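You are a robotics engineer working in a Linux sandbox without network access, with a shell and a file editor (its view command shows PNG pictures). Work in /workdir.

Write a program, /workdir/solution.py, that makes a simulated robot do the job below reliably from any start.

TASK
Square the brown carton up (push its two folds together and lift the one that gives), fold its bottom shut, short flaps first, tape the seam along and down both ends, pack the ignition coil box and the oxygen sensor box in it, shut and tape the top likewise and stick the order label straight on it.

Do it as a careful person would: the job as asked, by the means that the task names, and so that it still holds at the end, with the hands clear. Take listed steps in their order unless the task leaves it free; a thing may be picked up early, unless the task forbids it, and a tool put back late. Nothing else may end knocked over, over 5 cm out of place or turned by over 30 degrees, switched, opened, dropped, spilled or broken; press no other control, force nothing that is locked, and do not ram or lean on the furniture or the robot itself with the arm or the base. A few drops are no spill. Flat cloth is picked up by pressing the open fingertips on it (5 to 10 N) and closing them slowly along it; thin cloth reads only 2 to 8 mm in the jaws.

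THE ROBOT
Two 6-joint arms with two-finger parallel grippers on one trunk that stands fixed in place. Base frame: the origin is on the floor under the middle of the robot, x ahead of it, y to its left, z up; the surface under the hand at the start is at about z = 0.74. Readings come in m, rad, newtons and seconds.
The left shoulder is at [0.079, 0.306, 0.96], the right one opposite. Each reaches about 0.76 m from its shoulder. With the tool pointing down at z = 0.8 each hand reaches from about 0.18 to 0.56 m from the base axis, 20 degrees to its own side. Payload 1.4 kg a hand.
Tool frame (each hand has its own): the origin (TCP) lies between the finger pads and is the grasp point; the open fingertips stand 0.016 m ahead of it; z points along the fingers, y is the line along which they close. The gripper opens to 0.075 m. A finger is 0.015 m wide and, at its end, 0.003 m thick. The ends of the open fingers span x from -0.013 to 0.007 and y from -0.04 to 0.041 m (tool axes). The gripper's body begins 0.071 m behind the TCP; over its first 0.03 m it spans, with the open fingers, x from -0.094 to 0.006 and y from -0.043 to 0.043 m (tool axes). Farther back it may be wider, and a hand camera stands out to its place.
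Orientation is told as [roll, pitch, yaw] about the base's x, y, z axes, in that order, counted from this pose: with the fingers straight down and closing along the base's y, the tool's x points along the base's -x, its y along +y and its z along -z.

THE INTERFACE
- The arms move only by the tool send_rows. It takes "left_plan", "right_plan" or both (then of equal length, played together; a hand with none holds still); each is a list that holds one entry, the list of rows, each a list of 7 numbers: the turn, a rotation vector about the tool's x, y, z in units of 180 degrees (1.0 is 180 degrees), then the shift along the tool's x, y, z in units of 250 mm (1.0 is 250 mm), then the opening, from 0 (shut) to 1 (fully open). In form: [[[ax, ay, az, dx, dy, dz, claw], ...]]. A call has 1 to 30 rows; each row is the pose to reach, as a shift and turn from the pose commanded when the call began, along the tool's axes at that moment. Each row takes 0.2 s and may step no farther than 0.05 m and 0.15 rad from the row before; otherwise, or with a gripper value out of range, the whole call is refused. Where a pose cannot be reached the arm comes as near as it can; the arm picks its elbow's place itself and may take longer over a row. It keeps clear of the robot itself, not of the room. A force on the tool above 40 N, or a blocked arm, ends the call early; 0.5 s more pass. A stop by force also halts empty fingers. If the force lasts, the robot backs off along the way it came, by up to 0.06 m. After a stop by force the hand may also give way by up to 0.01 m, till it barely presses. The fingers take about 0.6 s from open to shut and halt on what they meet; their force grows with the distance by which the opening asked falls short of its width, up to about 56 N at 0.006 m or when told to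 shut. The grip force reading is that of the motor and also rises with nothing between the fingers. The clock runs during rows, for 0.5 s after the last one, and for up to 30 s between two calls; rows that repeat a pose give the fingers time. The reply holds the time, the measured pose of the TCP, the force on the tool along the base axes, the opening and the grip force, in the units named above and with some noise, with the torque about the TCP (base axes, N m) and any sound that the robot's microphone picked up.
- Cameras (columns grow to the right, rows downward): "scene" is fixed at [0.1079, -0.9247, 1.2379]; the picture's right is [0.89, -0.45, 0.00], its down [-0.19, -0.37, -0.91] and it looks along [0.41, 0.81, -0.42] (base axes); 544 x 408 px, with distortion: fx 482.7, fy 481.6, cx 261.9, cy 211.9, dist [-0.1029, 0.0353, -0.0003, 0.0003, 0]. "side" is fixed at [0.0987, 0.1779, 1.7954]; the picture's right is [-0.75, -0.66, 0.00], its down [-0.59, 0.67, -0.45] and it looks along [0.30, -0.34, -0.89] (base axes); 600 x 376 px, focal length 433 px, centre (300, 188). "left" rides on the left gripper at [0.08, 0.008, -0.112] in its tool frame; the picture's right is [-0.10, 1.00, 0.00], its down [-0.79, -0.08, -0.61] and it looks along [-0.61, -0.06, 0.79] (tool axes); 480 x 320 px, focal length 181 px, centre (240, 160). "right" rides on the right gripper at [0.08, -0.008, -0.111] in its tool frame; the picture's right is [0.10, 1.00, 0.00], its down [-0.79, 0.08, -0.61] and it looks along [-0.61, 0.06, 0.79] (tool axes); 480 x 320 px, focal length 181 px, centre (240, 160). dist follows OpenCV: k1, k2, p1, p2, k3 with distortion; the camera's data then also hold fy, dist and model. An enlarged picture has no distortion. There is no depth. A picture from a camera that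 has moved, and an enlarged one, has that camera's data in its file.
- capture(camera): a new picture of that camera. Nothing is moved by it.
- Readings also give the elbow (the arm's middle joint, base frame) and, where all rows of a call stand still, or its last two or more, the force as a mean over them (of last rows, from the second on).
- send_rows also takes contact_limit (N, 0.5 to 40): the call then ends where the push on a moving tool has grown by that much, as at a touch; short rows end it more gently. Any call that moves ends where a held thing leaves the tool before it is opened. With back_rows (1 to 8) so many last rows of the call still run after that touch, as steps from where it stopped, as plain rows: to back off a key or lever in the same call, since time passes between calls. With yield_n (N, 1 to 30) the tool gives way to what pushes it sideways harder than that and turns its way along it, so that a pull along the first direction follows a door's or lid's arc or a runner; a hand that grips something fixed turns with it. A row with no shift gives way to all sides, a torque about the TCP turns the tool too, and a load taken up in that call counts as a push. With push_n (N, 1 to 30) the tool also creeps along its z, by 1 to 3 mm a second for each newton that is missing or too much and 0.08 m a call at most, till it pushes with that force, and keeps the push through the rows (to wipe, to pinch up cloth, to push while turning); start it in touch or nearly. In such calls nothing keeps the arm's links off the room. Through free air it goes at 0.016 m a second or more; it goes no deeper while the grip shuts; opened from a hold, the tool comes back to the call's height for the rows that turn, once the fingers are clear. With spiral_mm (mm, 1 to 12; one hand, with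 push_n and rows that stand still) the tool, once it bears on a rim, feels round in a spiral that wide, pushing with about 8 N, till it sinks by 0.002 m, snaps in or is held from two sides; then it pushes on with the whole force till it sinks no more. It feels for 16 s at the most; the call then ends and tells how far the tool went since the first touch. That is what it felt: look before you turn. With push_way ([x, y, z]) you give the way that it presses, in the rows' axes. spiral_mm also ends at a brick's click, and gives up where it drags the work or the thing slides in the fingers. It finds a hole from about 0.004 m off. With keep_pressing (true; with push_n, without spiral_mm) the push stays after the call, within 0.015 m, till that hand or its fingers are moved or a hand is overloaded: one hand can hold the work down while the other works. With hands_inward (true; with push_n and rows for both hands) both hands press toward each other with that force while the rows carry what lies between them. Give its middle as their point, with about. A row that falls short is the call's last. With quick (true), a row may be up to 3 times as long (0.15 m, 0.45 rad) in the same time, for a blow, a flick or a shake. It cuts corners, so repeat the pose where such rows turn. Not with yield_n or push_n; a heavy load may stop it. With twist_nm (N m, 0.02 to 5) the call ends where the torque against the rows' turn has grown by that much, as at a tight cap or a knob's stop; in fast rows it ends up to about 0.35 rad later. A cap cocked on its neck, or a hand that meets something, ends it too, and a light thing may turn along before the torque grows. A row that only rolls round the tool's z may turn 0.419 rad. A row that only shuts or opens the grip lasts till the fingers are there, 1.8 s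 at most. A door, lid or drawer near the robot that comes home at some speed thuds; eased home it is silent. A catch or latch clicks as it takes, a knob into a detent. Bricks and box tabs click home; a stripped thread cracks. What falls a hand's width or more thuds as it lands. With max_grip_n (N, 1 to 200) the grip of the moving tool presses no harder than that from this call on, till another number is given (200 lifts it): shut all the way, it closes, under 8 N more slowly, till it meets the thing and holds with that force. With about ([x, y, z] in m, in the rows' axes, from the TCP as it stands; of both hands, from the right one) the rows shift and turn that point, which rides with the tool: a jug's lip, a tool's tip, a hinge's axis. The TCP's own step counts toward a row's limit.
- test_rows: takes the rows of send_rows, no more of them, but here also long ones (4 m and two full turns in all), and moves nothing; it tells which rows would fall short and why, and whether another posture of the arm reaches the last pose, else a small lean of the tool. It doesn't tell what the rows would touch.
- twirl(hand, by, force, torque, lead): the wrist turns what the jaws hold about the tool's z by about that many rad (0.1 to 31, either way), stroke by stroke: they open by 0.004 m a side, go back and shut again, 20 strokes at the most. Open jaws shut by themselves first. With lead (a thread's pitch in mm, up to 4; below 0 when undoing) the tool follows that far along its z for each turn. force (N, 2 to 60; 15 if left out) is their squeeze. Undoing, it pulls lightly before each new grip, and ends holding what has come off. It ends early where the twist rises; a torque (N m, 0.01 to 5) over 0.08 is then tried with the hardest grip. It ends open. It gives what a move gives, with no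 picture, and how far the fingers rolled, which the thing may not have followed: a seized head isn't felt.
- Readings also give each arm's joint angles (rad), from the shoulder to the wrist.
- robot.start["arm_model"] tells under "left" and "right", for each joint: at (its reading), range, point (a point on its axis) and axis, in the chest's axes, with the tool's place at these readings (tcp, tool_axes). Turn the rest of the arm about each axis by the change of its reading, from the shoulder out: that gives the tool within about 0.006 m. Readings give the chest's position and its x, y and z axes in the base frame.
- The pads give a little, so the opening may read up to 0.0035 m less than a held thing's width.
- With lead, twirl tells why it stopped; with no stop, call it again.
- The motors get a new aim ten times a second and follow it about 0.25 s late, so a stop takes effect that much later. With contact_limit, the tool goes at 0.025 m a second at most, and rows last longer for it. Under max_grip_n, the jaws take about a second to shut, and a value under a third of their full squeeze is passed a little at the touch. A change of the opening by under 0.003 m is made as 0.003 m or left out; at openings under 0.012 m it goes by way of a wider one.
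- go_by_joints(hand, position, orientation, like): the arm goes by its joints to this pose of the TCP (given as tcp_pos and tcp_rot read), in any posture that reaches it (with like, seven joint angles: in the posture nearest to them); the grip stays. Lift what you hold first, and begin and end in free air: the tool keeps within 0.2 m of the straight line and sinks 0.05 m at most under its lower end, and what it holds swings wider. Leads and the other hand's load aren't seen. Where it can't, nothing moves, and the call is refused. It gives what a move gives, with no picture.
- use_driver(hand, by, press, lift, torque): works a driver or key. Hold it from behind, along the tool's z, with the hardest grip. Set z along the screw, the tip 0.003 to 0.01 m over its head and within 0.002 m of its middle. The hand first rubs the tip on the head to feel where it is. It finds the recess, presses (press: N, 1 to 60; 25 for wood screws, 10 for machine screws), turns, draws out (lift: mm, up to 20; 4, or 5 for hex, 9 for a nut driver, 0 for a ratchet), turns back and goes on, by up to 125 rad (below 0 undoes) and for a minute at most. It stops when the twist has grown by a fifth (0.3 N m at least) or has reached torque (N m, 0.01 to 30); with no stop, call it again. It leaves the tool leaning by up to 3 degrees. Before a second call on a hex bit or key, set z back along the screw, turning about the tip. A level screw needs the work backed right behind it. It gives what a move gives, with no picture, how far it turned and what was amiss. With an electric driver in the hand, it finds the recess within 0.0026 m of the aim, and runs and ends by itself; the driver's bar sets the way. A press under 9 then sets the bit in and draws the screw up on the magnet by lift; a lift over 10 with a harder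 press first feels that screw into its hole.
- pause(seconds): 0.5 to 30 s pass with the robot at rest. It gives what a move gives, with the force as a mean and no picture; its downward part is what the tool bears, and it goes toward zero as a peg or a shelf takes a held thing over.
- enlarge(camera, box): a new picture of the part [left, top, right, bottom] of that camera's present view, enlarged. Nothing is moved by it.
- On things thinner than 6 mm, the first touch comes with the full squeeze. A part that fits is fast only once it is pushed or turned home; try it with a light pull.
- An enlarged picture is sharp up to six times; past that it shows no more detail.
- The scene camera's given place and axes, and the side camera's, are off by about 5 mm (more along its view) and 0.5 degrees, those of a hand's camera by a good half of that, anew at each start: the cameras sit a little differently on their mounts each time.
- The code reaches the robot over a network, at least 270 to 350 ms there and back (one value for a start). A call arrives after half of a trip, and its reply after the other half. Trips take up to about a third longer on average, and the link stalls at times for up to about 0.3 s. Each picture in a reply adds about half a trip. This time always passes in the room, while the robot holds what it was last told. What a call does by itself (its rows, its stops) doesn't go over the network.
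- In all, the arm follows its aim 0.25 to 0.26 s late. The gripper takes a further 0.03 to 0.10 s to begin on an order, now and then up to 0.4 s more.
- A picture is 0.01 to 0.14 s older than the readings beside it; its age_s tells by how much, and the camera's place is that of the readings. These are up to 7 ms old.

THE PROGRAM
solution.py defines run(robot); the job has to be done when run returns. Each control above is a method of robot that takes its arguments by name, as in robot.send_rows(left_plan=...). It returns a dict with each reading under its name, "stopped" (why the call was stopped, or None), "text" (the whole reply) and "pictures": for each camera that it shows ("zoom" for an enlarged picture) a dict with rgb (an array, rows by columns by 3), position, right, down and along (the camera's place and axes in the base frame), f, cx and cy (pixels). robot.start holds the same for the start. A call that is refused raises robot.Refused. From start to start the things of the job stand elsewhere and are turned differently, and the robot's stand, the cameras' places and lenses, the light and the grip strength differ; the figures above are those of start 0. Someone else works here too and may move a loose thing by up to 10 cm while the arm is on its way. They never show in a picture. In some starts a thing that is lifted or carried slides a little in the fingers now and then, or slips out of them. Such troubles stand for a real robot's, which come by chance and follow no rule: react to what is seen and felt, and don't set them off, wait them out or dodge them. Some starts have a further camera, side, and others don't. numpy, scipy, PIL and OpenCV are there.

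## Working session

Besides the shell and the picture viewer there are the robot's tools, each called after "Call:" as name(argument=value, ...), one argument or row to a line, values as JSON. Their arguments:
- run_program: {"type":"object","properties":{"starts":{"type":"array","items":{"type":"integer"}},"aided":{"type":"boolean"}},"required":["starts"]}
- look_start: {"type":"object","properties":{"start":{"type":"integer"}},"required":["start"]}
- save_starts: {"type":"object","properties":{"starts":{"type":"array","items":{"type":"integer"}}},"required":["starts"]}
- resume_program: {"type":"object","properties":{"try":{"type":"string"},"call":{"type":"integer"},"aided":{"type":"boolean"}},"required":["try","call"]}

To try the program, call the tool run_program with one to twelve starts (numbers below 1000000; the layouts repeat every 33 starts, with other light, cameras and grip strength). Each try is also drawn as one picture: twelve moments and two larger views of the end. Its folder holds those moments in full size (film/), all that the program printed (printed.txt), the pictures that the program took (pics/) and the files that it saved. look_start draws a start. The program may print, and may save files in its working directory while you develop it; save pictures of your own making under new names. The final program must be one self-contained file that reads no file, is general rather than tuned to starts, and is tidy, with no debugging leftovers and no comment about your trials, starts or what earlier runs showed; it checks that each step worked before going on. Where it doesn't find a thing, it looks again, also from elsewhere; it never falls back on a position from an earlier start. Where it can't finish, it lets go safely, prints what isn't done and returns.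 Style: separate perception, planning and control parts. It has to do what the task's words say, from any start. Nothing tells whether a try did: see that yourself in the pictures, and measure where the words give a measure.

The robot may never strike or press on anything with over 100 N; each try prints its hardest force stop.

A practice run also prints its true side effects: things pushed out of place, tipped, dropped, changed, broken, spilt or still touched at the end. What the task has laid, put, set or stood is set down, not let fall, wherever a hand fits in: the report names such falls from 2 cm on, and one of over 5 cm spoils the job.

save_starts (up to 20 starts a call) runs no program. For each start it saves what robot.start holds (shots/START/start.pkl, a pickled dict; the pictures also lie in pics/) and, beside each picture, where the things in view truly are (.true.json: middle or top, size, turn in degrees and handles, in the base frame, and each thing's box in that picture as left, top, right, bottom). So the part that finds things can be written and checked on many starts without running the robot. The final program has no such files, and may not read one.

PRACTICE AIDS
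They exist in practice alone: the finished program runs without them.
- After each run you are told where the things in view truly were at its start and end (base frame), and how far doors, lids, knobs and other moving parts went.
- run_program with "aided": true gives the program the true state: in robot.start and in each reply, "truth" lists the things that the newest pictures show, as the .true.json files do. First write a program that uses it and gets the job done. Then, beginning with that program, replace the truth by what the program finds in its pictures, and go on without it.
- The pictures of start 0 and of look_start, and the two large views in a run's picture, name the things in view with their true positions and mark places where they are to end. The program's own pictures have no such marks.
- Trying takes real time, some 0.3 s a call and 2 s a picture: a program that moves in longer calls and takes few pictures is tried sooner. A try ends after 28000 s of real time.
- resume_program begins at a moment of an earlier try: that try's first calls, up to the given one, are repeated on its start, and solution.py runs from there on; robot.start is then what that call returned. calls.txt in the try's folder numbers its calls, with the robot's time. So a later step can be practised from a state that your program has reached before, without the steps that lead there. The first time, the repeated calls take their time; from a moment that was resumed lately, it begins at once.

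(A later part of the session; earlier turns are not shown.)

```bash
cd /workdir && cat src/c_vision.py
```

```text
def ramp_up(v, low, high):
    return np.clip((v - low) / (high - low), 0, 1)


def sample(image, U):
    U = np.clip(U, -9, 9999).astype(np.float32)
    if not U.size:
        return np.zeros(U.shape[:-1], np.float32)
    flat = U.reshape(len(U), -1, 2)
    return cv2.remap(image, flat[..., 0], flat[..., 1], cv2.INTER_LINEAR, borderMode=cv2.BORDER_CONSTANT).reshape(U.shape[:-1])


def grid(x, y, step, z):
    return np.stack(np.meshgrid(np.arange(x[0], x[1] + 1e-6, step), np.arange(y[0], y[1] + 1e-6, step), z), -1)[:, :, 0]


class Picture:
    """A picture with its camera's pose, its colours and the depth of what hides the view."""

    def __init__(self, data, camera):
        self.camera, self.rgb, self.arm, self.grey = camera, data['rgb'], None, None
        u, _, v = np.linalg.svd(np.column_stack([data['right'], data['down'], data['along']]))
        self.told = self.T = pose(u @ v, data['position'])
        self.focal = vec(data['f'], data.get('fy', data['f']))
        self.centre = vec(data['cx'], data['cy']) - 0.5
        self.dist = data.get('dist', [0] * 5)
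        self.size = self.rgb.shape[1::-1]
        r, g, b = cv2.split(np.log(cv2.GaussianBlur(self.rgb.astype(np.float32), (0, 0), 0.6) + 12))
        self.light, self.warm, self.green = (r + g + b) / 3, r - b, g - (r + b) / 2
        self.free = np.full(self.light.shape, 9, np.float32)
        self.maps = {}

    def bend(self, x, y):
        k1, k2, p1, p2, k3 = self.dist
        r = np.minimum(x * x + y * y, 1.5)
        g = 1 + k1 * r + k2 * r * r + k3 * r ** 3
        return np.stack([x * g + 2 * p1 * x * y + p2 * (r + 2 * x * x), y * g + p1 * (r + 2 * y * y) + 2 * p2 * x * y], -1)

    def project(self, P, T=None):
        T = self.T if T is None else T
        C = (np.asarray(P) - T[:3, 3]) @ T[:3, :3]
        depth = np.maximum(C[..., 2], 0.005)
        return self.bend(C[..., 0] / depth, C[..., 1] / depth) * self.focal + self.centre

    def rays(self, U):
        want = p = (U - self.centre) / self.focal
        for _ in range(3):
            p = p + want - self.bend(p[..., 0], p[..., 1])
        D = np.concatenate([p, np.ones_like(p[..., :1])], -1) @ self.T[:3, :3].T
        return D / np.linalg.norm(D, axis=-1, keepdims=True)

    def range_to(self, P):
        return np.linalg.norm(P - self.T[:3, 3], axis=-1)

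    def shows(self, P):
        return sample(self.free, self.project(P)) > self.range_to(P)

    def hide(self, balls, blocks):
        """Notes how far the view reaches before it meets one of these."""
        w, h = self.size[0] // 4, self.size[1] // 4
        U = (np.stack(np.meshgrid(np.arange(w), np.arange(h)), -1) + 0.5) * self.size / (w, h) - 0.5
        rays, offset = self.rays(U.reshape(-1, 2)), balls[:, :3] - self.T[:3, 3]
        along = rays @ offset.T
        inside = balls[:, 3] ** 2 - (offset ** 2).sum(1) + along ** 2
        depth = np.where((inside > 0) & (along > 0), along - np.sqrt(np.abs(inside)), 9).min(-1)
        depth = np.min([depth] + [block.depth(self.T[:3, 3], rays) for block in blocks], 0).reshape(h, w).astype(np.float32)
        self.free = cv2.erode(cv2.resize(depth, self.size, interpolation=cv2.INTER_NEAREST), np.ones((5, 5)),
                              borderType=cv2.BORDER_CONSTANT, borderValue=0)

    def table_colour(self):
        """Brightness and hue of the commonest colour where the table lies, if enough of it shows."""
        P = grid((0.33, 0.7), (-0.6, 0.35), 0.01, TABLE).reshape(-1, 3)
        U = self.project(P[self.shows(P)])
        if len(U) < 50:
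            return []
        C = np.column_stack([sample(c, U) for c in (self.light, self.warm, self.green)])
        C = C[((C > (np.percentile(C[:, 0], 80) - 0.6, -0.16, -0.05)) & (C < (5.48, 0.29, 0.07))).all(1)]
        return [np.median(C[C[:, 1] < np.percentile(C[:, 1], 15) + 0.1], 0)] if len(C) >= 200 else []

    def colour(self, name):
        """How much each pixel looks like that colour, from 0 to 1."""
        if name not in self.maps:
            light, warm, green = self.light - self.grey[0], self.warm - self.grey[1], self.green - self.grey[2]
            self.maps[name] = {
                'brown': lambda: ramp_up(warm, 0.09, 0.24) * ramp_up(green / np.maximum(warm, 0.2), -0.2, -0.1),
                'red': lambda: ramp_up(warm / 2 - green, 0.12, 0.32) * ramp_up(green / np.maximum(warm, 0.2), -0.1, -0.25),
                'blue': lambda: ramp_up(-warm, 0.12, 0.32) * ramp_up(green + warm / 2, 0.05, -0.03),
                'green': lambda: ramp_up(green - np.abs(warm) / 5, 0.04, 0.15),
                'white': lambda: ramp_up(light, 0.05, 0.25) * ramp_up(np.abs(warm + self.grey[1] / 2), 0.27, 0.17) * ramp_up(np.abs(green), 0.12, 0.06),
            }[name]().astype(np.float32)
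        return self.maps[name]


def first_hit(picture, U, parts, poses):
    """For each pixel: the distance to the nearest part, its index and its normal."""
    rays, eye = picture.rays(U), picture.T[:3, 3]
    hits = [part.hit((eye - T[:3, 3]) @ T[:3, :3], rays @ T[:3, :3]) for part, T in zip(parts, poses)]
    depth = np.array([d for d, _ in hits])
    index, each = depth.argmin(0), np.arange(len(U))
    return depth[index, each], index, np.array([n @ T[:3, :3].T for (_, n), T in zip(hits, poses)])[index, each]


class Edges:
    """Points on the edges of the parts that a picture should show."""

    def __init__(self, picture, parts, poses, unseen_too=False):
        self.picture, rows = picture, []
        for k, (part, T) in enumerate(zip(parts, poses)):
            eye = (picture.T[:3, 3] - T[:3, 3]) @ T[:3, :3]
            facing = part.normals @ eye > part.offsets
            for a, b, f, g in part.edges:
                if facing[f] != facing[g] or (facing[f] and part.normals[f] @ part.normals[g] < 0.5):
                    A, B = part.corners[a], part.corners[b]
                    sweep = np.cross(unit(A - eye), unit(B - eye))
                    count = int(min(np.linalg.norm(sweep) * picture.focal[0] / 6, np.linalg.norm(B - A) / 0.007) + 0.5)
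                    out = T[:3, :3] @ unit(sweep) * np.sign(sweep @ (A - part.corners.mean(0)) + 1e-12)
                    rows += [(k, *(A + (B - A) * (i + 0.5) / count), *out) for i in range(count)]
        rows = np.array(rows).reshape(-1, 7)
        self.part, self.local, self.out = rows[:, 0].astype(int), rows[:, 1:4], rows[:, 4:]
        P = self.points(poses)
        self.U, self.depth = picture.project(P), picture.range_to(P)
        self.normal = picture.project(P + self.out * 1e-4) - self.U
        self.normal /= np.linalg.norm(self.normal, axis=1, keepdims=True) + 1e-12
        (d0, _, _), (d1, k1, n1), (d2, k2, n2) = (first_hit(picture, self.U + s * self.normal, parts, poses) for s in (-0.01, -1.3, 1.3))
        colours = np.array([part.colour for part in parts])
        self.colour = colours[self.part]
        self.outline = np.isinf(d2) | (colours[k2] != self.colour)
        d3, k3, _ = first_hit(picture, self.U + 4 * self.normal, parts, poses)
        step = self.outline | ((n1 * n2).sum(1) < 0.95) | (np.minimum(d2, 9) - self.depth > 0.02)
        self.outline &= (np.isinf(d3) | (colours[k3] != self.colour)) & (self.colour != 'grey')
        keep = (d0 > self.depth - 0.002) & step & (unseen_too | picture.shows(P))
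        for name in ('part', 'local', 'out', 'U', 'depth', 'normal', 'colour', 'outline'):
            setattr(self, name, getattr(self, name)[keep])

    def points(self, poses):
        T = np.array(poses)[self.part]
        return np.einsum('nij,nj->ni', T[:, :3, :3], self.local) + T[:, :3, 3]

    def offsets(self, poses, camera):
        return ((self.picture.project(self.points(poses), camera) - self.U) * self.normal).sum(1)

    def evidence(self, reach):
        """How much the picture looks like each edge, pixel by pixel across it."""
        picture, k = self.picture, np.arange(-reach, reach + 1)[None, :, None]
        if not len(self.U):
            return np.zeros((0, 2 * reach + 1), np.float32)
        line = self.U[:, None] + k * self.normal[:, None]
        beside = self.normal[:, None, ::-1] * (1.5, -1.5)

        def profile(image, kernel):
            return cv2.filter2D(sum(sample(image, line + s * beside) for s in (-1, 0, 1)) / 3, -1, np.float32([kernel]))
        slope = np.abs(profile(picture.light, (1, 0, -1)))
        peak = slope / (slope + 0.05) * (slope / (cv2.dilate(slope, np.ones((1, 3))) + 1e-6)) ** 3 * ramp_up(slope, 0.01, 0.03)
        score = 0.6 * peak
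        for name in set(self.colour[self.outline]):
            step = np.clip(profile(picture.colour(name), (0.2, 0.3, 0.5, 0, -0.5, -0.3, -0.2)), 0, 1)
            rows = self.outline & (self.colour == name)
            score[rows] = (step ** 2 * (0.6 + 0.6 * peak) + 0.2 * peak)[rows]
        return score * (sample(picture.free, line) > self.depth[:, None])


def settle(J, evidence, prior, mean, starts, widths):
    """From each start, the change that draws the edges onto the evidence; gives the best and its information."""
    reach = evidence.shape[1] // 2
    k, rows = np.arange(-reach, reach + 1, dtype=np.float32), np.arange(len(J))
    trust = min(0.6, 120 / max(len(J), 1))
    for width in widths:
        kernel = np.exp(-0.5 * (k[np.abs(k) <= 3 * width + 1] / width) ** 2)[None]
        mass, moment = (cv2.filter2D(e, -1, kernel, borderType=cv2.BORDER_CONSTANT) for e in (evidence, evidence * k))
        for _ in range(4):
            at = np.clip(starts @ J.T + reach, 0, 2 * reach - 1e-3)
            i, part = at.astype(int), at % 1
            m, s = (t[rows, i] * (1 - part) + t[rows, i + 1] * part for t in (mass, moment))
            weight = trust * m / (m + 0.3 + 0.1 * width) / max(width / 2, 0.8) ** 2
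            information = (J.T * weight[:, None]) @ J + prior
            starts = np.linalg.solve(information, ((weight * s / (m + 1e-9)) @ J + prior @ mean)[..., None])[..., 0]
    score = trust * np.log1p(m / 0.4).sum(1) - 0.5 * (((starts - mean) @ prior) * (starts - mean)).sum(1)
    return starts[score.argmax()], information[score.argmax()]


def fit(things, spreads, pictures, doubt):
    """Moves the things' states and the cameras until the edges match.

    doubt is the covariance of the poses of a held thing and the cameras. Gives their twists, the covariance of states and
    twists, and for each part and each picture how many points of the outline were found and how many sought.
    """
    parts = [part for thing in things for part in thing.parts]
    cuts = np.cumsum([len(thing.state) for thing in things])
    first, cameras = np.concatenate([thing.state for thing in things]), [p.T for p in pictures]
    covariance = block_diag(np.diag(np.maximum(np.concatenate(spreads), 1e-5) ** 2), doubt)
    prior, root, n = np.linalg.inv(covariance), np.linalg.cholesky(covariance), cuts[-1]

    def posed(x):
        return [T for thing, state in zip(things, np.split(first + x[:n], cuts)) for T in thing.poses(state)]

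    def aimed(x):
        return [nudged(T, twist) for T, twist in zip(cameras, x[n:].reshape(-1, 6))]
    x, rng = np.zeros(len(prior)), np.random.default_rng(0)
    for scatter, count, widths in ((1, 40, (12, 7, 4, 2.5)), (0.4, 16, (6, 3, 1.5)), (0, 1, (2, 1.2)), (0, 1, (1,))):
        poses = posed(x)
        for picture, T in zip(pictures, aimed(x)):
            picture.T = T
        edges = [Edges(picture, parts, poses) for picture in pictures]
        J = []
        for i, step in enumerate(np.eye(len(x)) * 1e-4):
            moved = posed(x + step) if i < n else poses
            J.append(np.concatenate([e.offsets(moved, T) for e, T in zip(edges, aimed(x + step))]) / 1e-4)
        J = np.array(J).T
        if len(J) < 10:
            return np.zeros(len(doubt)), covariance, np.zeros((2, len(parts), len(pictures)))
        reach = int(min(110, 8 + 3 * widths[0] + 2.5 * scatter * np.median(np.linalg.norm(J @ root, axis=1))))
        evidence = np.vstack([e.evidence(reach) for e in edges])
        starts = rng.normal(size=(count, len(x))) @ root.T * scatter * np.linspace(0, 1.5, count)[:, None]
        change, information = settle(J, evidence, prior, -x, starts, widths)
        x = x + change
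    for thing, state in zip(things, np.split(first + x[:n], cuts)):
        thing.state = state
    for picture, T in zip(pictures, aimed(x)):
        picture.T = T
    found = evidence[:, reach - 2:reach + 3].max(1) > 0.25
    counts = np.zeros((2, len(parts), len(pictures)))
    for i, (e, hits) in enumerate(zip(edges, np.split(found, np.cumsum([len(e.U) for e in edges])))):
        counts[..., i] = [np.bincount(e.part, weights, len(parts)) for weights in (e.outline & hits, e.outline)]
    return x[-len(doubt):], np.linalg.inv(information), counts


def swing(thing, index, pictures):
    """Turns a flap to the angle at which its edges stand out most, if that is clearly another one."""
    def agreement(angle):
        state = np.where(np.arange(len(thing.state)) == index, angle, thing.state)
        hits = np.vstack([Edges(picture, thing.parts, thing.poses(state)).evidence(12).reshape(-1, 5, 5).max(2) for picture in pictures])
        return (np.minimum(hits, 0.4) @ (-0.25, -0.15, 1, -0.15, -0.25) - 0.06).sum() - 4 * min(abs(angle - thing.state[index]) / 0.3, 1), state
    thing.state = max(map(agreement, np.radians(np.arange(-8, 96, 4))), key=lambda result: result[0])[1]


def likely_places(thing, pictures, count=3):
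    """Places over the table where a patch of the first part's colour and size shows."""
    patch = thing.patch()
    P = grid((0.12, 0.95), (-0.85, 0.5), 0.01, patch[:, 2].mean())
    seen = [p.shows(P) for p in pictures]
    share = sum(sample(p.colour(thing.parts[0].colour), p.project(P)) * s for p, s in zip(pictures, seen)) / (sum(seen) + 0.5)
    size = np.linalg.norm(patch[:, :2].std(0)) / 0.025
    blob = cv2.GaussianBlur(share ** 2, (0, 0), size) - cv2.GaussianBlur(share ** 2, (0, 0), 2 * size)
    peaks = np.where(blob >= cv2.dilate(blob, np.ones((11, 11))), blob, -1).ravel()
    return P.reshape(-1, 3)[np.argsort(-peaks)[:count], :2], apply(inv(thing.frame), patch.mean(0))


def search(thing, pictures):
    """Puts the thing where its outline fits the pictures best, anywhere on the table."""
    places, middle = likely_places(thing, pictures)
    margin = 0.03 * np.linalg.norm(np.ptp(np.vstack(thing.corners()), axis=0)) + 0.003
    shifts = grid(both(5 * margin), both(5 * margin), margin, 0).reshape(-1, 1, 3)
    best = -np.inf, thing.state
    for place in places:
        for yaw in np.radians(thing.yaws):
            state = np.r_[place - (rot(Z, yaw) @ middle)[:2], yaw, thing.state[3:]]
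            poses, score = thing.poses(state), np.zeros(len(shifts))
            for picture in (p for p in pictures if p.shows(vec(*place, TABLE + middle[2]) + 2 * shifts).any()):
                edges = Edges(picture, thing.parts, poses, unseen_too=True)
                chosen = np.flatnonzero(edges.outline)[::edges.outline.sum() // 50 + 1]
                for name in set(edges.colour[chosen]):
                    rows = chosen[edges.colour[chosen] == name]
                    P, out = edges.points(poses)[rows] + shifts, edges.out[rows] * margin
                    inside, outside = (sample(picture.colour(name), picture.project(P + s * out)) for s in (-1, 1))
                    score += ((inside - outside * 0.8 - 0.1) * picture.shows(P)).sum(1) / len(chosen)
            if score.max() > best[0]:
                state[:2] += shifts[score.argmax(), 0, :2]
                best = score.max(), state
    thing.state = best[1]


def table_edge(pictures, things):
    """The table's near edge as a frame whose x points onto the table: the nearest clear line before the things."""
    along = np.arange(-0.6, 0.35, 0.01)
    depths, slopes = np.arange(0.12, 0.42, 0.002), np.arange(-0.3, 0.3, 0.005)
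    P = grid((-0.1, 0.64), (along[0], along[-1]), 0.002, TABLE)
    votes, seen = 0, 0.3
    for picture in pictures:
        U, shown = picture.project(P), cv2.erode(picture.shows(P).astype(np.float32), np.ones((3, 15)))
        slope = sum(np.abs(cv2.filter2D(cv2.blur(sample(c, U), (1, 5)), -1, np.float32([(-1, -1, 0, 1, 1)]))) * w
                    for c, w in ((picture.light, 1), (picture.warm, 2)))
        slope = np.maximum(slope - cv2.blur(slope, (21, 1)), 0)
        votes, seen = votes + cv2.dilate(slope / (slope + 0.06), np.ones((1, 3))) * shown, seen + shown
    votes = (votes / seen)[::5].astype(np.float32)
    lines = depths[:, None, None] + slopes[:, None] * along
    support = votes[np.arange(len(along)), np.round((lines + 0.1) / 0.002).astype(int)].mean(-1)
    for thing in things:
        support *= depths[:, None] + slopes * thing.state[1] < thing.state[0] - 0.02
    i, j = np.unravel_index((support * (1 + 3 * depths[:, None])).argmax(), support.shape)
    return flat_pose(depths[i], 0, -math.atan(slopes[j]))


def tape_contrast(carton, pictures):
    """How much warmer in hue than the board beside it the track is: down one end, along the seam and down the other end."""
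    def contrast(picture, along, height, normal):
        P = apply(top, [(x * side, along, height) for x in (0.008, 0.013, 0.038, 0.045) for side in (1, -1)])
        if picture.shows(P).all() and unit(picture.T[:3, 3] - P[0]) @ top[:3, :3] @ normal > 0.25:
            return sample(picture.warm, picture.project(P)) @ np.repeat((0.25, -0.25), 4)
        return np.nan
    top, end, depths = carton.top, LENGTH / 2 + BOARD, (-0.041, -0.024, -0.008)
    track = [(-end, z, -Y) for z in depths] + [(y, BOARD / 2, Z) for y in np.linspace(*both(0.097), 12)] + [(end, z, Y) for z in depths[::-1]]
    return np.fmax.reduce([[contrast(picture, *spot) for spot in track] for picture in pictures])


def area_inside(item, carton, pictures):
    """The share of the item's top that shows in the open carton."""
    P = apply(carton.frame, grid(both(WIDTH / 2), both(LENGTH / 2), 0.005, item.size[2] + 2 * BOARD).reshape(-1, 3))
    shown = [sample(p.colour(item.parts[0].colour), p.project(P))
             * (first_hit(p, p.project(P), carton.parts, carton.poses(carton.state))[0] > p.range_to(P)) for p in pictures]
    return (np.max(shown, 0) > 0.4).sum() * 0.005 ** 2 / (item.size[0] * item.size[1])


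class Calibration:
    """A Kalman filter for how far the arms and the cameras truly lie from their readings."""
    OFFSET, DRIFT, FLEX, BASE, MOUNT = slice(0, 6), slice(6, 12), slice(12, 14), slice(14, 17), slice(17, 23)
    ARM_DOUBT = [rad(1.8)] * 6 + [rad(0.15)] * 6 + [0.0003, 0.0015] + [0.005] * 3 + [0.002] * 3 + [rad(0.3)] * 3
    CAMERA_DOUBT = [0.006] * 3 + [rad(0.5)] * 3
    NOISE = [0.0007] * 3 + [rad(0.12)] * 3
    GIVE = vec(0.0012, 0.007)

    def __init__(self):
        self.where = {'left': np.arange(23), 'right': 23 + np.arange(23), 'scene': 46 + np.arange(6), 'side': 52 + np.arange(6)}
        self.first = np.square(self.ARM_DOUBT * 2 + self.CAMERA_DOUBT * 2)
        self.x, self.P = 0 * self.first, np.diag(self.first)

    def of(self, name):
        return self.x[self.where[name]]

    def joint_errors(self, side, torque):
        x = self.of(side)
        return x[self.OFFSET] + x[self.DRIFT] + np.repeat(self.GIVE + x[self.FLEX], 3) * torque

    def base_error(self, side):
        return self.of(side)[self.BASE]

    def forget(self, side, travel):
        """The part of an arm's error that belongs to its posture fades as the joints travel."""
        keep = np.ones(len(self.x))
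        keep[self.where[side][self.DRIFT]] = math.exp(-travel / 2)
        self.x, self.P = self.x * keep, self.P * np.outer(keep, keep) + np.diag(self.first * (1 - keep ** 2))

    def slopes(self, side, kin, q, torque, point=None):
        """How the shift of a point on the tool, and the tool's turn, depend on the errors."""
        J, H = kin.jacobian(q + self.joint_errors(side, torque), point), np.zeros((6, len(self.x)))
        H[:, self.where[side][:self.MOUNT.start]] = np.hstack([J, J, (J * torque).reshape(6, 2, 3).sum(2), np.eye(6, 3)])
        return H

    def aim(self, picture):
        """Gives the picture its camera's likeliest pose, and tells how that depends on the errors."""
        x, T, H = self.of(picture.camera), picture.told, np.zeros((6, len(self.x)))
        if picture.arm:
            kin, q, torque = picture.arm
            T = shifted(kin.fk(q + self.joint_errors(picture.camera, torque)) @ inv(kin.fk(q)) @ T, x[self.BASE])
            H = self.slopes(picture.camera, *picture.arm, T[:3, 3])
        axes = H[:, self.where[picture.camera][-6:]] = np.kron(np.eye(2), T[:3, :3] if picture.arm else np.eye(3))
        picture.T = nudged(T, axes @ x[-6:])
        return H

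    def doubt(self, H):
        return H @ self.P @ H.T + np.diag(np.square(self.NOISE * (len(H) // 6)))

    def learn(self, H, doubt, twists, covariance):
        gain = self.P @ H.T @ np.linalg.inv(doubt)
        self.x, self.P = self.x + gain @ twists, self.P + gain @ (covariance - doubt) @ gain.T


class Eyes:
    """Takes pictures, finds the things in them and keeps the calibration up to date."""

    def __init__(self, robot, hands, calibration):
        self.robot, self.hands, self.calibration = robot, {hand.side: hand for hand in hands}, calibration
        self.first = {name: Picture(data, name) for name, data in robot.start['pictures'].items()}
        self.mounts = {side: inv(hand.kin.fk(hand.q)) @ self.first[side].told for side, hand in self.hands.items()}
        self.fixed = [name for name in self.first if name not in self.hands]
        self.greys = {name: [] for name in self.first}

    def place(self, picture, blocks):
        """Sets the camera's pose, and marks what the robot and the blocks hide."""
        hand = self.hands.get(picture.camera)
        picture.arm = hand and (hand.kin, hand.kin.ik(picture.told @ inv(self.mounts[hand.side]))[0], hand.torque)
        self.calibration.aim(picture)
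        balls = []
        for other in self.hands.values():
            P, r = arm_balls(other.kin, other.kin.ik(other.pose)[0][None], hand_balls(other.width))
            balls.append(np.c_[P[0], r][:-3] if other is hand else np.c_[P[0], r + 0.01])
        picture.hide(np.vstack(balls), [*TRUNK, *blocks])
        return picture

    def preview(self, camera, blocks):
        """A stand-in for the picture that the camera would take now."""
        picture, hand = self.first[camera], self.hands.get(camera)
        if hand:
            picture.told = hand.kin.fk(hand.q) @ self.mounts[camera]
        return self.place(picture, blocks)

    def picture(self, camera, blocks=()):
        picture = self.place(Picture(self.robot.capture(camera=camera)['pictures'][camera], camera), blocks)
        self.greys[camera] += picture.table_colour()
        greys = self.greys[camera] or [(np.median(picture.light), 0.05, 0.01)]
        picture.grey = np.median(greys, 0)
        picture.grey[0] += np.clip(greys[-1][0] - picture.grey[0], -0.15, 0.1)
        return picture

    def pictures(self, thing, blocks, most=3):
        """New pictures from the cameras that have the best view of the thing."""
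        def worth(camera):
            return Edges(self.preview(camera, blocks), thing.parts, thing.poses(thing.state)).outline.sum()
        worths = {camera: worth(camera) for camera in self.first}
        cameras = [*self.hands, *sorted(self.fixed, key=worths.get, reverse=True)]
        return [self.picture(camera, blocks) for camera in [c for c in cameras if worths[c] >= 0.3 * max(worths.values())][:most]]

    def aim(self, pictures):
        return np.vstack([self.calibration.aim(picture) for picture in pictures])

    def doubt(self, thing, pictures):
        """How the poses of the cameras, and of the thing if it is held, depend on the errors; and their covariance."""
        H, slip = self.aim(pictures), 0
        if isinstance(thing, Held):
            hand, slip = thing.hand, np.pad(thing.slip, (0, len(H)))
            H = np.vstack([self.calibration.slopes(hand.side, hand.kin, hand.q, hand.torque), H])
        return H, self.calibration.doubt(H) + slip

    def match(self, things, spreads, pictures):
        """Fits the things to the pictures, without those that disagree; gives the share of the outline found, or 0."""
        states, pictures = [thing.state for thing in things], list(pictures)
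        owners = np.repeat(things, [len(thing.parts) for thing in things])
        while pictures:
            H, doubt = self.doubt(things[-1], pictures)
            twists, covariance, (found, sought) = fit(things, spreads, pictures, doubt)
            by_picture = (found.sum(0) + 4) / (sought.sum(0) + 6)
            if by_picture.min() > 0.5 and all(thing.agrees(found[owners == thing].sum(1), sought[owners == thing].sum(1)) for thing in things):
                self.calibration.learn(H, doubt, twists, covariance[-len(H):, -len(H):])
                return found.sum() / sought.sum()
            for thing, state in zip(things, states):
                thing.state = state
            if by_picture.max() < 0.75:
                break
            del pictures[by_picture.argmin()]
        return 0

    def follow(self, thing, spread, pictures):
        """Fits a thing that is about where it is thought to be; flaps in doubt are tried at all angles."""
        state, loose = thing.state, [i for i in range(4, len(spread)) if spread[i] >= Carton.LOOSE and isinstance(thing, Carton)]
        if loose:
            fit([thing], [spread], pictures, self.doubt(thing, pictures)[1])
            for index in loose:
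                swing(thing, index, pictures)
        found = self.match([thing], [spread], pictures)
        thing.state = thing.state if found else state
        return found

    def find(self, thing, pictures):
        """Searches the whole table for the thing, in each shape that it may have."""
        calibration = self.calibration
        results = [(0, thing.state, calibration.x, calibration.P)]
        for thing.state in thing.shapes():
            calibration.x, calibration.P = results[0][2:]
            self.aim(pictures)
            search(thing, pictures)
            found = self.follow(thing, thing.spread(0.015, 0.15, *thing.play), pictures)
            results.append((found, thing.state, calibration.x, calibration.P))
            if found > 0.8:
                break
        found, thing.state, calibration.x, calibration.P = max(results, key=lambda result: result[0])
        return found

    def locate(self, thing, spread, pictures):
        return self.follow(thing, spread, pictures) or self.find(thing, pictures)

    def settle_stance(self, carton, pictures):
        """Decides whether the carton has come into its new stance or is still in the former one."""
        results = []
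        for carton.stance, carton.taped, carton.state in ((carton.stance, carton.taped, carton.state), carton.former):
            results.append((self.find(carton, pictures), carton.stance, carton.taped, carton.state))
        found, carton.stance, carton.taped, carton.state = max(results)
        carton.former = None if found else carton.former
        return found
```

```bash
cd /workdir && cat src/a_geom.py; cat exp/dev.py; cat tools/batch.sh tools/build.sh; ls exp tools
```

```text
import contextlib
import itertools
import math

import numpy as np
import cv2
from scipy.spatial.transform import Rotation
from scipy.linalg import block_diag
from scipy.spatial.distance import cdist

DOWN = np.diag([-1.0, 1.0, -1.0])
X, Y, Z = np.eye(3)
rad = math.radians


def vec(*a):
    return np.array(a, float)


def unit(v):
    v = np.asarray(v, float)
    return v / np.linalg.norm(v)


def rot(axis, angle):
    return Rotation.from_rotvec(unit(axis) * angle).as_matrix()


def rotvec(R):
    return Rotation.from_matrix(R).as_rotvec()


def from_rotvec(v):
    return Rotation.from_rotvec(v).as_matrix()


def wrap(a, period=2 * math.pi):
    return (a + period / 2) % period - period / 2


def pose(R, p):
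    T = np.eye(4)
    T[:3, :3] = R
    T[:3, 3] = p
    return T


def inv(T):
    return pose(T[:3, :3].T, -T[:3, :3].T @ T[:3, 3])


def apply(T, P):
    return np.asarray(P, float) @ T[:3, :3].T + T[:3, 3]


def moved_balls(T, balls):
    return np.c_[apply(T, balls[:, :3]), balls[:, 3]]


def shifted(T, d):
    return pose(T[:3, :3], T[:3, 3] + np.asarray(d, float))


def nudged(T, twist):
    return pose(from_rotvec(twist[3:]) @ T[:3, :3], T[:3, 3] + twist[:3])


def blend(A, B, s):
    R = A[:3, :3] @ from_rotvec(s * rotvec(A[:3, :3].T @ B[:3, :3]))
    return pose(R, A[:3, 3] * (1 - s) + B[:3, 3] * s)


def gap(A, B):
    return (np.linalg.norm(A[:3, 3] - B[:3, 3]),
            np.linalg.norm(rotvec(A[:3, :3].T @ B[:3, :3])))


def near(A, B, shift, degrees):
    return np.all(np.less(gap(A, B), (shift, rad(degrees))))


def tool_axes(z, x_hint):
    """Tool orientation with the fingers along z and the camera's side towards x_hint."""
    z = unit(z)
    x = unit(np.asarray(x_hint, float) - z * np.dot(x_hint, z))
    return np.column_stack([x, np.cross(z, x), z])


def from_rpy(rpy):
    return Rotation.from_euler('xyz', rpy).as_matrix() @ DOWN


def to_rpy(R):
    return Rotation.from_matrix(R @ DOWN.T).as_euler('xyz')


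class Kinematics:
    """Closed-form kinematics of one arm; its measures come from the robot's own arm model."""
    USED = [0, 1, 3, 4, 5, 6]

    def __init__(self, model, chest):
        at = np.array(model['at'])[self.USED]
        point = np.array(model['point'])[self.USED] + chest
        self.range = np.array(model['range'])[self.USED]
        self.mirror = float(np.sign(model['axis'][0][2]))
        self.base = vec(point[0][0], point[0][1], point[1][2])
        self.offset = np.linalg.norm((point[1] - point[0])[:2])
        self.upper = np.linalg.norm(point[2] - point[1])
        self.fore = np.linalg.norm(point[3] - point[2])
        plane = rot(Z, self.mirror * at[0])
        fore = plane.T @ (point[3] - point[2])
        self.fore_angle = math.atan2(fore[0], fore[2]) - at[1] - at[2]
        self.range[2, 0] = 0.2 - self.fore_angle
        pitch = at[1] + at[2] + at[3]
        link = plane @ vec(math.sin(pitch), 0, math.cos(pitch))
        self.link = float(np.dot(point[4] - point[3], link))
        centre = point[3] + link * self.link
        self.tool = np.array(model['tool_axes']) @ (np.array(model['tcp']) + chest - centre)

    def chain(self, q):
        """Shoulder, elbow, wrist and wrist centre, the tool's axes and the TCP, for one posture or many."""
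        q = np.asarray(q)
        yaw, pitch = self.mirror * q[..., 0], q[..., 1:4].sum(-1)
        out = np.stack([np.cos(yaw), np.sin(yaw), 0 * yaw], -1)
        points = [self.base + out * self.offset]
        for length, a in ((self.upper, q[..., 1]), (self.fore, q[..., 1] + q[..., 2] + self.fore_angle), (self.link, pitch)):
            points.append(points[-1] + length * (out * np.sin(a)[..., None] + Z * np.cos(a)[..., None]))
        wrist = Rotation.from_euler('ZYX', np.stack([yaw, pitch - math.pi, self.mirror * (math.pi / 2 - q[..., 4])], -1))
        R = wrist.as_matrix() @ DOWN @ Rotation.from_rotvec(self.mirror * q[..., 5:6] * Z).as_matrix()
        return points, R, points[-1] + R @ self.tool

    def fk(self, q):
        return pose(*self.chain(q)[1:])

    def ik(self, T):
        """Joint angles for a tool pose, and their least distance from a limit (below 0: out of reach)."""
        R = T[:3, :3]
        w = T[:3, 3] - R @ self.tool - self.base
        yaw = math.atan2(w[1], w[0])
        c, s = math.cos(yaw), math.sin(yaw)
        M = np.array([[c, s, 0], [-s, c, 0], [0, 0, 1]]) @ R
        zx, zy, zz = M[:, 2]
        bend = math.asin(max(-1, min(1, zy)))
        pitch = math.atan2(zx, zz) % (2 * math.pi)
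        x0 = vec(math.cos(pitch), 0, -math.sin(pitch))
        roll = math.atan2(-np.dot(x0, M[:, 1]), np.dot(x0, M[:, 0]))
        r = math.hypot(w[0], w[1]) - self.offset - self.link * math.sin(pitch)
        h = w[2] - self.link * math.cos(pitch)
        d = math.hypot(r, h)
        cosine = (d * d - self.upper ** 2 - self.fore ** 2) / (2 * self.upper * self.fore)
        elbow = math.acos(max(-1, min(1, cosine)))
        shoulder = math.atan2(r, h) - math.atan2(self.fore * math.sin(elbow), self.upper + self.fore * math.cos(elbow))
        q = vec(self.mirror * yaw, shoulder, elbow - self.fore_angle, 0, math.pi / 2 - self.mirror * bend, self.mirror * roll)
        q[3] = wrap(pitch - q[1] - q[2])
        return q, self.margins(q).min() - max(0, cosine - 1)

    def margins(self, q):
        """The joints' distances from their limits; for the stretched elbow, the reach that is left in decimetres."""
        low = q - self.range[:, 0]
        low[2] = 10 * (self.upper + self.fore) * (math.cos(0.1) - math.cos(max(q[2] + self.fore_angle, 0) / 2))
        return np.minimum(low, self.range[:, 1] - q)

    def jacobian(self, q, at=None):
        """Rows: the shift of a point on the tool (else the TCP) and the tool's turn, for a small turn of each joint."""
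        points, R, tcp = self.chain(q)
        plane = rot(Z, self.mirror * q[0])
        bend_axis = -self.mirror * plane @ rot(Y, q[1] + q[2] + q[3] - math.pi) @ X
        axes = np.array([self.mirror * Z, plane[:, 1], plane[:, 1], plane[:, 1], bend_axis, self.mirror * R[:, 2]])
        return np.hstack([np.cross(axes, (tcp if at is None else at) - [self.base, *points, points[3]]), axes]).T

    def weight(self, q):
        """The torque of the arm's own weight at each joint."""
        (shoulder, elbow, wrist, centre), R, tcp = self.chain(q)
        middles = np.array([(shoulder + elbow) / 2, (elbow + wrist) / 2, (wrist + centre) / 2, centre, tcp + R @ (-0.035, 0, -0.09)])
        forces = np.outer((1.4, 1.0, 0.45, 0.4, 0.7), -9.81 * Z)
        return np.tril(np.hstack([forces, np.cross(middles - tcp, forces)]) @ self.jacobian(q), 1).sum(0)


import os, time, pickle, json, traceback, io, sys
np.set_printoptions(precision=3, suppress=True, linewidth=200)
TRUTH = {}; DEV = dict(t=0, calls=0, look=0, seen=set())
def log(*a):
    with open('log.txt', 'a') as f: print(*a, file=f)
def mm(v): return '[%s]' % ' '.join('%.0f' % (1000 * x) for x in v)
def dg(v): return '[%s]' % ' '.join('%.1f' % math.degrees(x) for x in v)
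def note_truth(r):
    t = r.get('truth')
    if t is None: return
    DEV['seen'] = set()
    for x in (t['things'] if isinstance(t, dict) else t): TRUTH[x['name']] = dict(x, when=DEV['t']); DEV['seen'].add(x['name'])
class Proxy:
    def __init__(s, robot):
        s.robot, s.start, s.Refused = robot, robot.start, robot.Refused; note_truth(robot.start)
    def __getattr__(s, name):
        def call(**k):
            DEV['calls'] += 1
            if time.time() - BEGUN > LIMIT: raise RuntimeError('real time limit')
            try: r = getattr(s.robot, name)(**k)
            except s.Refused as e: log('   REFUSED', name, str(e)[:300]); raise
            DEV['t'] = r.get('time_s', DEV['t']); note_truth(r)
            if 'left_ft_force' in r: DEV['reply'] = {k: v for k, v in r.items() if k != 'pictures'}
            extra = [l for l in r['text'].split('\n') if l and not l.startswith(('left_', 'right_', 'chest', 'time_s', 'left joints', 'right joints', 'truth', 'stops so far'))]
            if extra and name not in ('capture', 'enlarge'): log('   TEXT', name, str(extra)[:330])
            return r
        return call
class _P(pickle.Pickler):
    def persistent_id(s, o):
        if isinstance(o, Proxy): return 'robot'
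        if isinstance(o, type) and globals().get(o.__name__) is o and o.__module__ == Proxy.__module__: return o.__name__
    def reducer_override(s, o):
        if isinstance(o, Picture):
            d = {k: v for k, v in vars(o).items() if k not in ('rgb', 'light', 'warm', 'green', 'maps', 'free')}
            return _Pic, (d, cv2.imencode('.jpg', o.rgb, [cv2.IMWRITE_JPEG_QUALITY, 96, cv2.IMWRITE_JPEG_SAMPLING_FACTOR, cv2.IMWRITE_JPEG_SAMPLING_FACTOR_444])[1], cv2.imencode('.png', (np.clip(o.free, 0, 9) * 1000).astype(np.uint16))[1])
        return NotImplemented
class _Pic:
    def __new__(cls, d, rgb, free):
        p = Picture(dict(rgb=cv2.imdecode(rgb, 1), right=X, down=Y, along=Z, position=Z, f=1, cx=0, cy=0), ''); vars(p).update(d)
        p.free = cv2.imdecode(free, -1).astype(np.float32) / 1000
        return p
def dump(o, f):
    with open(f, 'wb') as h: _P(h).dump(o)
def undump(f, robot=None):
    class U(pickle.Unpickler):
        def persistent_load(s, i): return robot if i == 'robot' else globals()[i]
    return U(open(f, 'rb')).load()
def overlay(p, things, scale=1.5):
    im = p.rgb[:, :, ::-1].copy(); im = cv2.resize(im, None, fx=scale, fy=scale, interpolation=cv2.INTER_CUBIC)
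    e = Edges(p, [x for t in things for x in t.parts], [T for t in things for T in t.poses(t.state)])
    for u, o in zip(e.U, e.outline): cv2.circle(im, tuple(np.round(((u + .5) * scale - .5) * 16).astype(int)), 18, (0, 0, 255) if o else (255, 255, 0), -1, cv2.LINE_AA, 4)
    return im
def fresh(n): return TRUTH.get(n) if n in TRUTH and DEV['t'] - TRUTH[n]['when'] < 3 else None
def flaps_truth(end=''):
    s = ''
    for n in ['left wall'] + ['%s %s flap' % (a, e) for e in ('bottom', 'top') for a in ('front', 'right', 'back', 'left')]:
        t = fresh('brown carton ' + n)
        if t and abs(t['now']) > 1.5 and (end in n or 'wall' in n): s += ' %s=%.0f' % (''.join(w[0] for w in n.split()[:2]), t['now'])
    return s
def true_roller(h):
    g, c = fresh('red tape gun'), TRUTH.get('brown carton')
    if not (g and c): return ''
    top = DEV['job'].carton.top; R = rot(Z, yaw_of(top) + wrap(rad(c['yaw'] + 90) - yaw_of(top), math.pi))
    mid = c['centre'] - R[:, 0] * 0.07675 * np.sign((c['centre'] - top[:3, 3]) @ R[:, 0]); mid[2] = top[2, 3]
    G = (h.pose @ inv(h.grasp))[:3, :3]; a, b = G @ unit((-0.093, -0.0192, 0)), unit(np.subtract(g['handles'][0], g['centre']))
    return ' R' + mm((g['centre'] + from_rotvec(np.cross(a, b)) @ G @ (Gun.ROLLER * (1, 1, 0)) - mid) @ R)
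def versus(t):
    s = '%s %s %s' % (t.name.split()[-2 if 'box' in t.name else -1], mm(t.state[:2]), dg(t.state[2:]))
    if isinstance(t, Held):
        d = inv(t.hand.grasp) @ t.seat; s = 'HELD slip %s %s' % (mm(d[:3, 3]), dg(rotvec(d[:3, :3])))
        if 'job' in DEV: s += ' roller %s%s' % (mm(apply(inv(DEV['job'].carton.top) @ t.poses(t.state)[0], Gun.ROLLER)), true_roller(t.hand))
    elif isinstance(t, Carton):
        P = t.poses(t.state); E = [min((T[:3, 3] - x['centre'] for T in P[:4]), key=np.linalg.norm) for x in map(fresh, ('brown carton', 'brown carton back wall', 'brown carton left wall', 'brown carton right wall')) if x]
        x = fresh('brown carton')
        if E: s += ' E%s' % mm(np.mean(E, 0))
        if x: s += ' %.0f t%s' % (wrap(math.degrees(t.state[2]) - x['yaw'] - 90, 180), x['tilt'])
        s += flaps_truth('top' if t.stance >= 2 else '')
    else:
        x = fresh({'tape gun': 'red tape gun'}.get(t.name, t.name))
        if x and t.name != 'leaflet': s += ' E%s %.0f t%s' % (mm(t.state[:2] - x['centre'][:2]), wrap(math.degrees(t.state[2]) - x['yaw'], 360 if isinstance(t, Gun) else 90), x['tilt'])
    return s
def hooks():
    _match, _fit, _play, _travel = Eyes.match, fit, Rig.play, Rig.travel
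    def fit2(things, spreads, pictures, doubt):
        r = _fit(things, spreads, pictures, doubt); DEV['fits'].append((r, list(pictures), r[0] @ np.linalg.solve(doubt, r[0])))
        if len(DEV['fits']) == 1:
            ims = [overlay(p, things) for p in pictures]; ims = [cv2.resize(im, (640, 427), interpolation=cv2.INTER_AREA) for im in ims]
            ims += [0 * ims[0]] * (-len(ims) % 3)
            cv2.imwrite('m%03d.jpg' % DEV['look'], np.vstack([np.hstack(ims[i:i + 3]) for i in range(0, len(ims), 3)]))
        return r
    globals()['fit'] = fit2
    def match(self, things, spreads, pictures, *a, **k):
        DEV['look'] += 1; DEV['fits'] = []; dump((things, spreads, pictures, self.calibration, dict(TRUTH)), 'm%03d.pkl' % DEV['look'])
        ok = _match(self, things, spreads, pictures, *a, **k)
        q = ' > '.join(' '.join('%s%d/%d' % (p.camera[:2], f, n) for p, f, n in zip(ps, *r[2].sum(1))) + ' x%.0f' % chi for r, ps, chi in DEV['fits'][:1] + DEV['fits'][1:][-1:])
        log('  m%d %s %s | %s' % (DEV['look'], 'ok' if ok else 'NO', ' ; '.join(versus(t) for t in things), q))
        return ok
    Eyes.match = match
    def play(self, plans, **o):
        try: return _play(self, plans, **o)
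        finally:
            f = [x for x in traceback.extract_stack() if x.name not in ('go', 'travel', 'play', 'move', 'grip', 'line_up', 'pinch')][-1]
            s = '    . %.0f c%d %s:%d' % (DEV['t'], DEV['calls'], f.name, f.lineno)
            for h in plans: s += ' |%s %s e%s F[%s] w%.1f' % (h.side[0], mm(h.point()), mm(h.point() - apply(h.aim.T, TIP)), ' '.join('%.0f' % v for v in DEV['reply'][h.side + '_ft_force']), h.width * 1000)
            if f.name == 'tape' and self.right in plans: s += true_roller(self.right)
            x = fresh('brown carton')
            log(s + (' C%s %.0f t%s' % (mm(x['centre']), x['yaw'], x['tilt']) if x else '') + flaps_truth('top' if DEV['job'].carton.stance >= 2 else ''))
    Rig.play = play
def run(robot):
    robot = Proxy(robot); hooks(); t0 = time.time(); first = 0
    if RESUME:
        global STOP
        c = [(undump('/workdir/runs/%s/s%02d.pkl' % r[:2], robot), r) for r in RESUME]
        (job, dev), r = min(c, key=lambda c: abs(c[0][1]['t'] - robot.start['time_s'])); DEV.update(dev); first, STOP = r[1:]
        if first <= 20: job.label = None
        job.rig.read(robot.start); [job.rig.relax(h) for h in job.rig.hands]
    else: job = Job(robot)
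    DEV['job'] = job
    for i, (name, f, *a) in list(enumerate(job.steps() + [('end', None)]))[first:]:
        dump((job, {k: DEV[k] for k in ('calls', 'look', 't')}), 's%02d.pkl' % i)
        log('STEP %d %s t=%.0f call=%d real=%.0f' % (i, name, DEV['t'], DEV['calls'], time.time() - t0))
        try:
            if i >= STOP or not f: extra(job); break
            if not RETRY: f(*a)
            elif not job.attempt(name, f, *a): log('GAVE UP'); break
        except Exception as e:
            log('FAILED', repr(e), [(x.name, x.lineno) for x in traceback.extract_tb(e.__traceback__)][1:]); break
RESUME, STOP, RETRY = None, 99, False
def extra(job): pass
_tc, _ai = tape_contrast, area_inside
def tape_contrast(carton, pictures):
    c = _tc(carton, pictures); log('  TAPE', ' '.join('%.0f' % (100 * v) for v in c))
    return c if STRICT else c * 0 + 1
def area_inside(item, carton, pictures):
    a = _ai(item, carton, pictures); log('  INSIDE %s %.2f' % (item.name, a))
    return a if STRICT else 1
_feel = Taping.feel
def _f(self, hand, axis): log('  FEEL', mm(self.miss(hand))); _feel(self, hand, axis)
Taping.feel = _f
STRICT, BEGUN, LIMIT = True, time.time(), 2900
_print = print
def print(*a, **k):
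    if 'file' not in k: log('PRINT', *a, [(x.name, x.lineno) for x in traceback.extract_tb(sys.exc_info()[2])][1:5])
    else: _print(*a, **k)
#!/bin/bash
cd /workdir; tools/build.sh 'RETRY=True; cv2.setNumThreads(1); LIMIT=3600' $1; sed -i 's/self.patience = \[\], 24/self.patience = [], 7/' solution.py; grep -c "patience = \[\], 7" solution.py; python3 -m pyflakes solution.py 2>/dev/null | grep -v "imported but\|redefinition" | head; date
#!/bin/bash
# build.sh 'python config lines' [exp file]
cd /workdir; (cat src/*.py exp/dev.py; [ -n "$2" ] && cat exp/$2.py; echo "$1") > solution.py; python3 -m py_compile solution.py
exp:
a.py
dev.py
drop.py
force.py

tools:
batch.sh
build.sh
calib.py
dry.py
dry_extra.py
dryall.sh
drygun.py
drytele.py
ed.py
first.sh
gunsearch.py
holdsearch.py
kin.py
last.sh
lay.py
layouts.pkl
layouts.py
lg.sh
lib.py
mont.py
pinchsearch.py
plan_view.py
st.sh
survey0.py
util.py
```

```bash
cd /workdir && cp -r src old/src_070 && cat tools/ed.py && cat exp/drop.py && cat tools/drygun.py && cat tools/dry_extra.py && head -5 runs/070_start104/calls.txt | cut -c1-300; grep -h -B3 "STEP 10 \|STEP 19 " runs/070_*/log.txt runs/069_*/log.txt | grep " m[0-9]* ok carton" | awk '{print $8,$10}' | sort -n | awk '{printf "%s/%s ", $1,$2}'
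```

```text
def sub(p,a,b,n=1):
    p='/workdir/'+p; s=open(p).read(); assert s.count(a)>=1,(p,a); open(p,'w').write(s.replace(a,b) if n==0 else s.replace(a,b,n))
def between(p,a,b,new):
    p='/workdir/'+p; s=open(p).read(); i=s.index(a); j=s.index(b,i) if b else len(s); open(p,'w').write(s[:i]+new+s[j:])
G,T,V,P,S,C,J=['src/%s.py'%n for n in 'a_geom b_things c_vision d_plan d_strokes e_control f_job'.split()]
STOP = 4
def extra(job):
    k = int(job.rig.robot.start['left_tcp_pos'][0] * 1e4); rng = np.random.default_rng(k); job.patience = 99
    right, gun = job.right, job.gun
    job.watch(job.left)
    top = flat_pose(job.spot[0], -0.105, rad(52), TABLE + HEIGHT + FLAP)
    def ready():
        job.right_gun()
        if not job.gun_ready(gun.frame, 0.03): job.park_gun()
    def where(s):
        job.rig.robot.capture(camera='scene'); g = TRUTH['red tape gun']; log('   %s GUN' % s, mm(g['centre']), g['yaw'], g['tilt'], mm(g['handles'][0]), DEV['t'] - g['when'])
    _send = Rig.send
    def send(self, orders, **o):
        if right not in orders: return _send(self, orders, **o)
        Rig.send = _send; rows = orders[right]; i = int(rng.integers(len(rows) // 2, len(rows))); rows = rows[:i + 2].copy(); rows[i:, 6] = 0.05
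        log('DROP at row', i, 'of', len(orders[right]))
        try: _send(self, {right: rows}, **o)
        finally: self.relax(right); right.load = None; self.pause(0.5)
        raise Setback('test drop')
    for n in range(9):
        if time.time() - BEGUN > 1200: break
        try:
            if n == k % 2:
                log('TEST FLIP')
                places = list(itertools.product((0.42, 0.46, 0.5), (-0.62, -0.66), np.radians(range(-30, 180, 15))))
                job.carry(gun, [right], lambda: (T @ gun.rolled(gun.STANCES[2]) for T in free_places(gun, places, job.blocks(gun), job.edge)))
                aims = job.line_up(right, lambda: reachable(right, (sweeping(right, gun.frame, Gun.ROLL + (0, -0.045, 0.078), -1, c, 35) for c in (1, -1)), 0.04), gun, 0.008, 0.06)
                job.go(right, *aims)
            else:
                job.take(right, gun, job.gun_grasp()); Rig.send = send
                job.travel(right, Taping(shifted(top, -Z * FLAP * (n % 2)), right.grasp).onto_first_end()[0])
        except Setback as e: log('PRINT test', e)
        where('FALLEN'); job.recover()
        ok = job.attempt('ready', ready); where('RESULT %s' % ok)
        if not ok: break
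import sys; seeds=sys.argv[1:]; sys.argv=sys.argv[:1]; __name__='x'
exec(open('/workdir/tools/dry.py').read())
for seed in range(int(seeds[0]),int(seeds[1])):
    rng=np.random.default_rng(seed); n=seed%33; m,job=make(n); g=job.gun
    job.on_table=[t for t in job.on_table if t not in job.items]
    job.carton.stance=1; job.carton.state=vec(job.spot[0],-.105,rad(52),1.57,.8,1.57,.8,1.57)
    while True:
        g.state=vec(rng.uniform(.38,.66),rng.uniform(-.72,-.3),rng.uniform(-3.14,3.14),*Gun.STANCES[[3,1,2,0,1,0][seed%6]])
        if all((b.distance(apply(g.frame,g.balls[:,:3]))-g.balls[:,3]).min()>0 for b in job.blocks(g)): break
    s='%d %s %s '%(seed,mm(g.state[:2]),dg(g.state[2:])); STAT.clear(); t0=time.time()
    try: job.right_gun(); job.gun_ready(g.frame,.03) or job.park_gun()
    except Setback as e: s+='FAIL %s %s'%(e,[(x.name,x.lineno) for x in traceback.extract_tb(e.__traceback__)][1:4])
    print(s,getattr(m,'hops',''),m.calls,bad(STAT),'%.0fs'%(time.time()-t0),flush=True)
Job.see=lambda self,*a,**k:(see(self),[])[1]
tape_contrast=lambda *a:np.ones(3)
area_inside=lambda *a:1
Taping.feel=_feel
_dn=Job.draw_near
def dn(self,thing,hands):
    global TAKING; TAKING=thing; before=thing.state.copy(); last=[]; w=self.line_up
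    self.line_up=lambda h,f,*a:(last.append((h,w(h,f,*a),f.__name__)),last[-1][1])[1]
    try: _dn(self,thing,hands)
    finally: del self.line_up; TAKING=None
    m=self.rig.robot; m.hops=getattr(m,'hops','')+(' '+last[-1][2][:4].upper()+'-' if last else ' DRAG-')+thing.name[:4]
    if last and last[-1][2][:4]=='hook':
        after=thing.state; thing.state=before; hand,aims,_=last[-1]; p,q=apply(inv(thing.frame),[aims[2].T[:3,3],aims[3].T[:3,3]]); piv=-p[0]*.45
        if abs(p[1]-q[1])<.03 or abs(p[0])<.02: thing.put(thing.frame@pose(np.eye(3),(q-p)*(1,1,0)*.87))
        else: thing.put(thing.frame@pose(rot(Z,math.atan(-np.sign(p[1])*.062/(p[0]-piv))),X*piv)@pose(np.eye(3),-X*piv))
Job.draw_near=dn
Job.check_grasp=lambda *a:None
_put=Job.put
def put(self,hand,place):
    m=self.rig.robot; t=hand.load; _put(self,hand,place)
    if os.environ.get('PUTS'): m.hops=getattr(m,'hops','')+' put%s%s'%(mm(t.state[:2]),np.degrees(t.state[2:]).round())
Job.put=put
1 0.9 s go_by_joints
2 1.9 s go_by_joints
3 4.9 s send_rows
4 7.8 s send_rows
5 8.1 s capture
40.0/46.0 41.3/46.3 41.6/46.0 41.7/45.9 41.9/46.3 42.0/45.8 42.0/46.4 42.5/46.8 42.6/46.9 42.8/46.3 42.9/46.3 42.9/46.7 43.0/45.7 43.2/45.9 43.4/46.1 44.6/46.6 44.7/45.9 44.8/46.3 45.0/46.3 45.2/46.7 45.3/46.2 45.3/47.0 46.3/46.8 
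```

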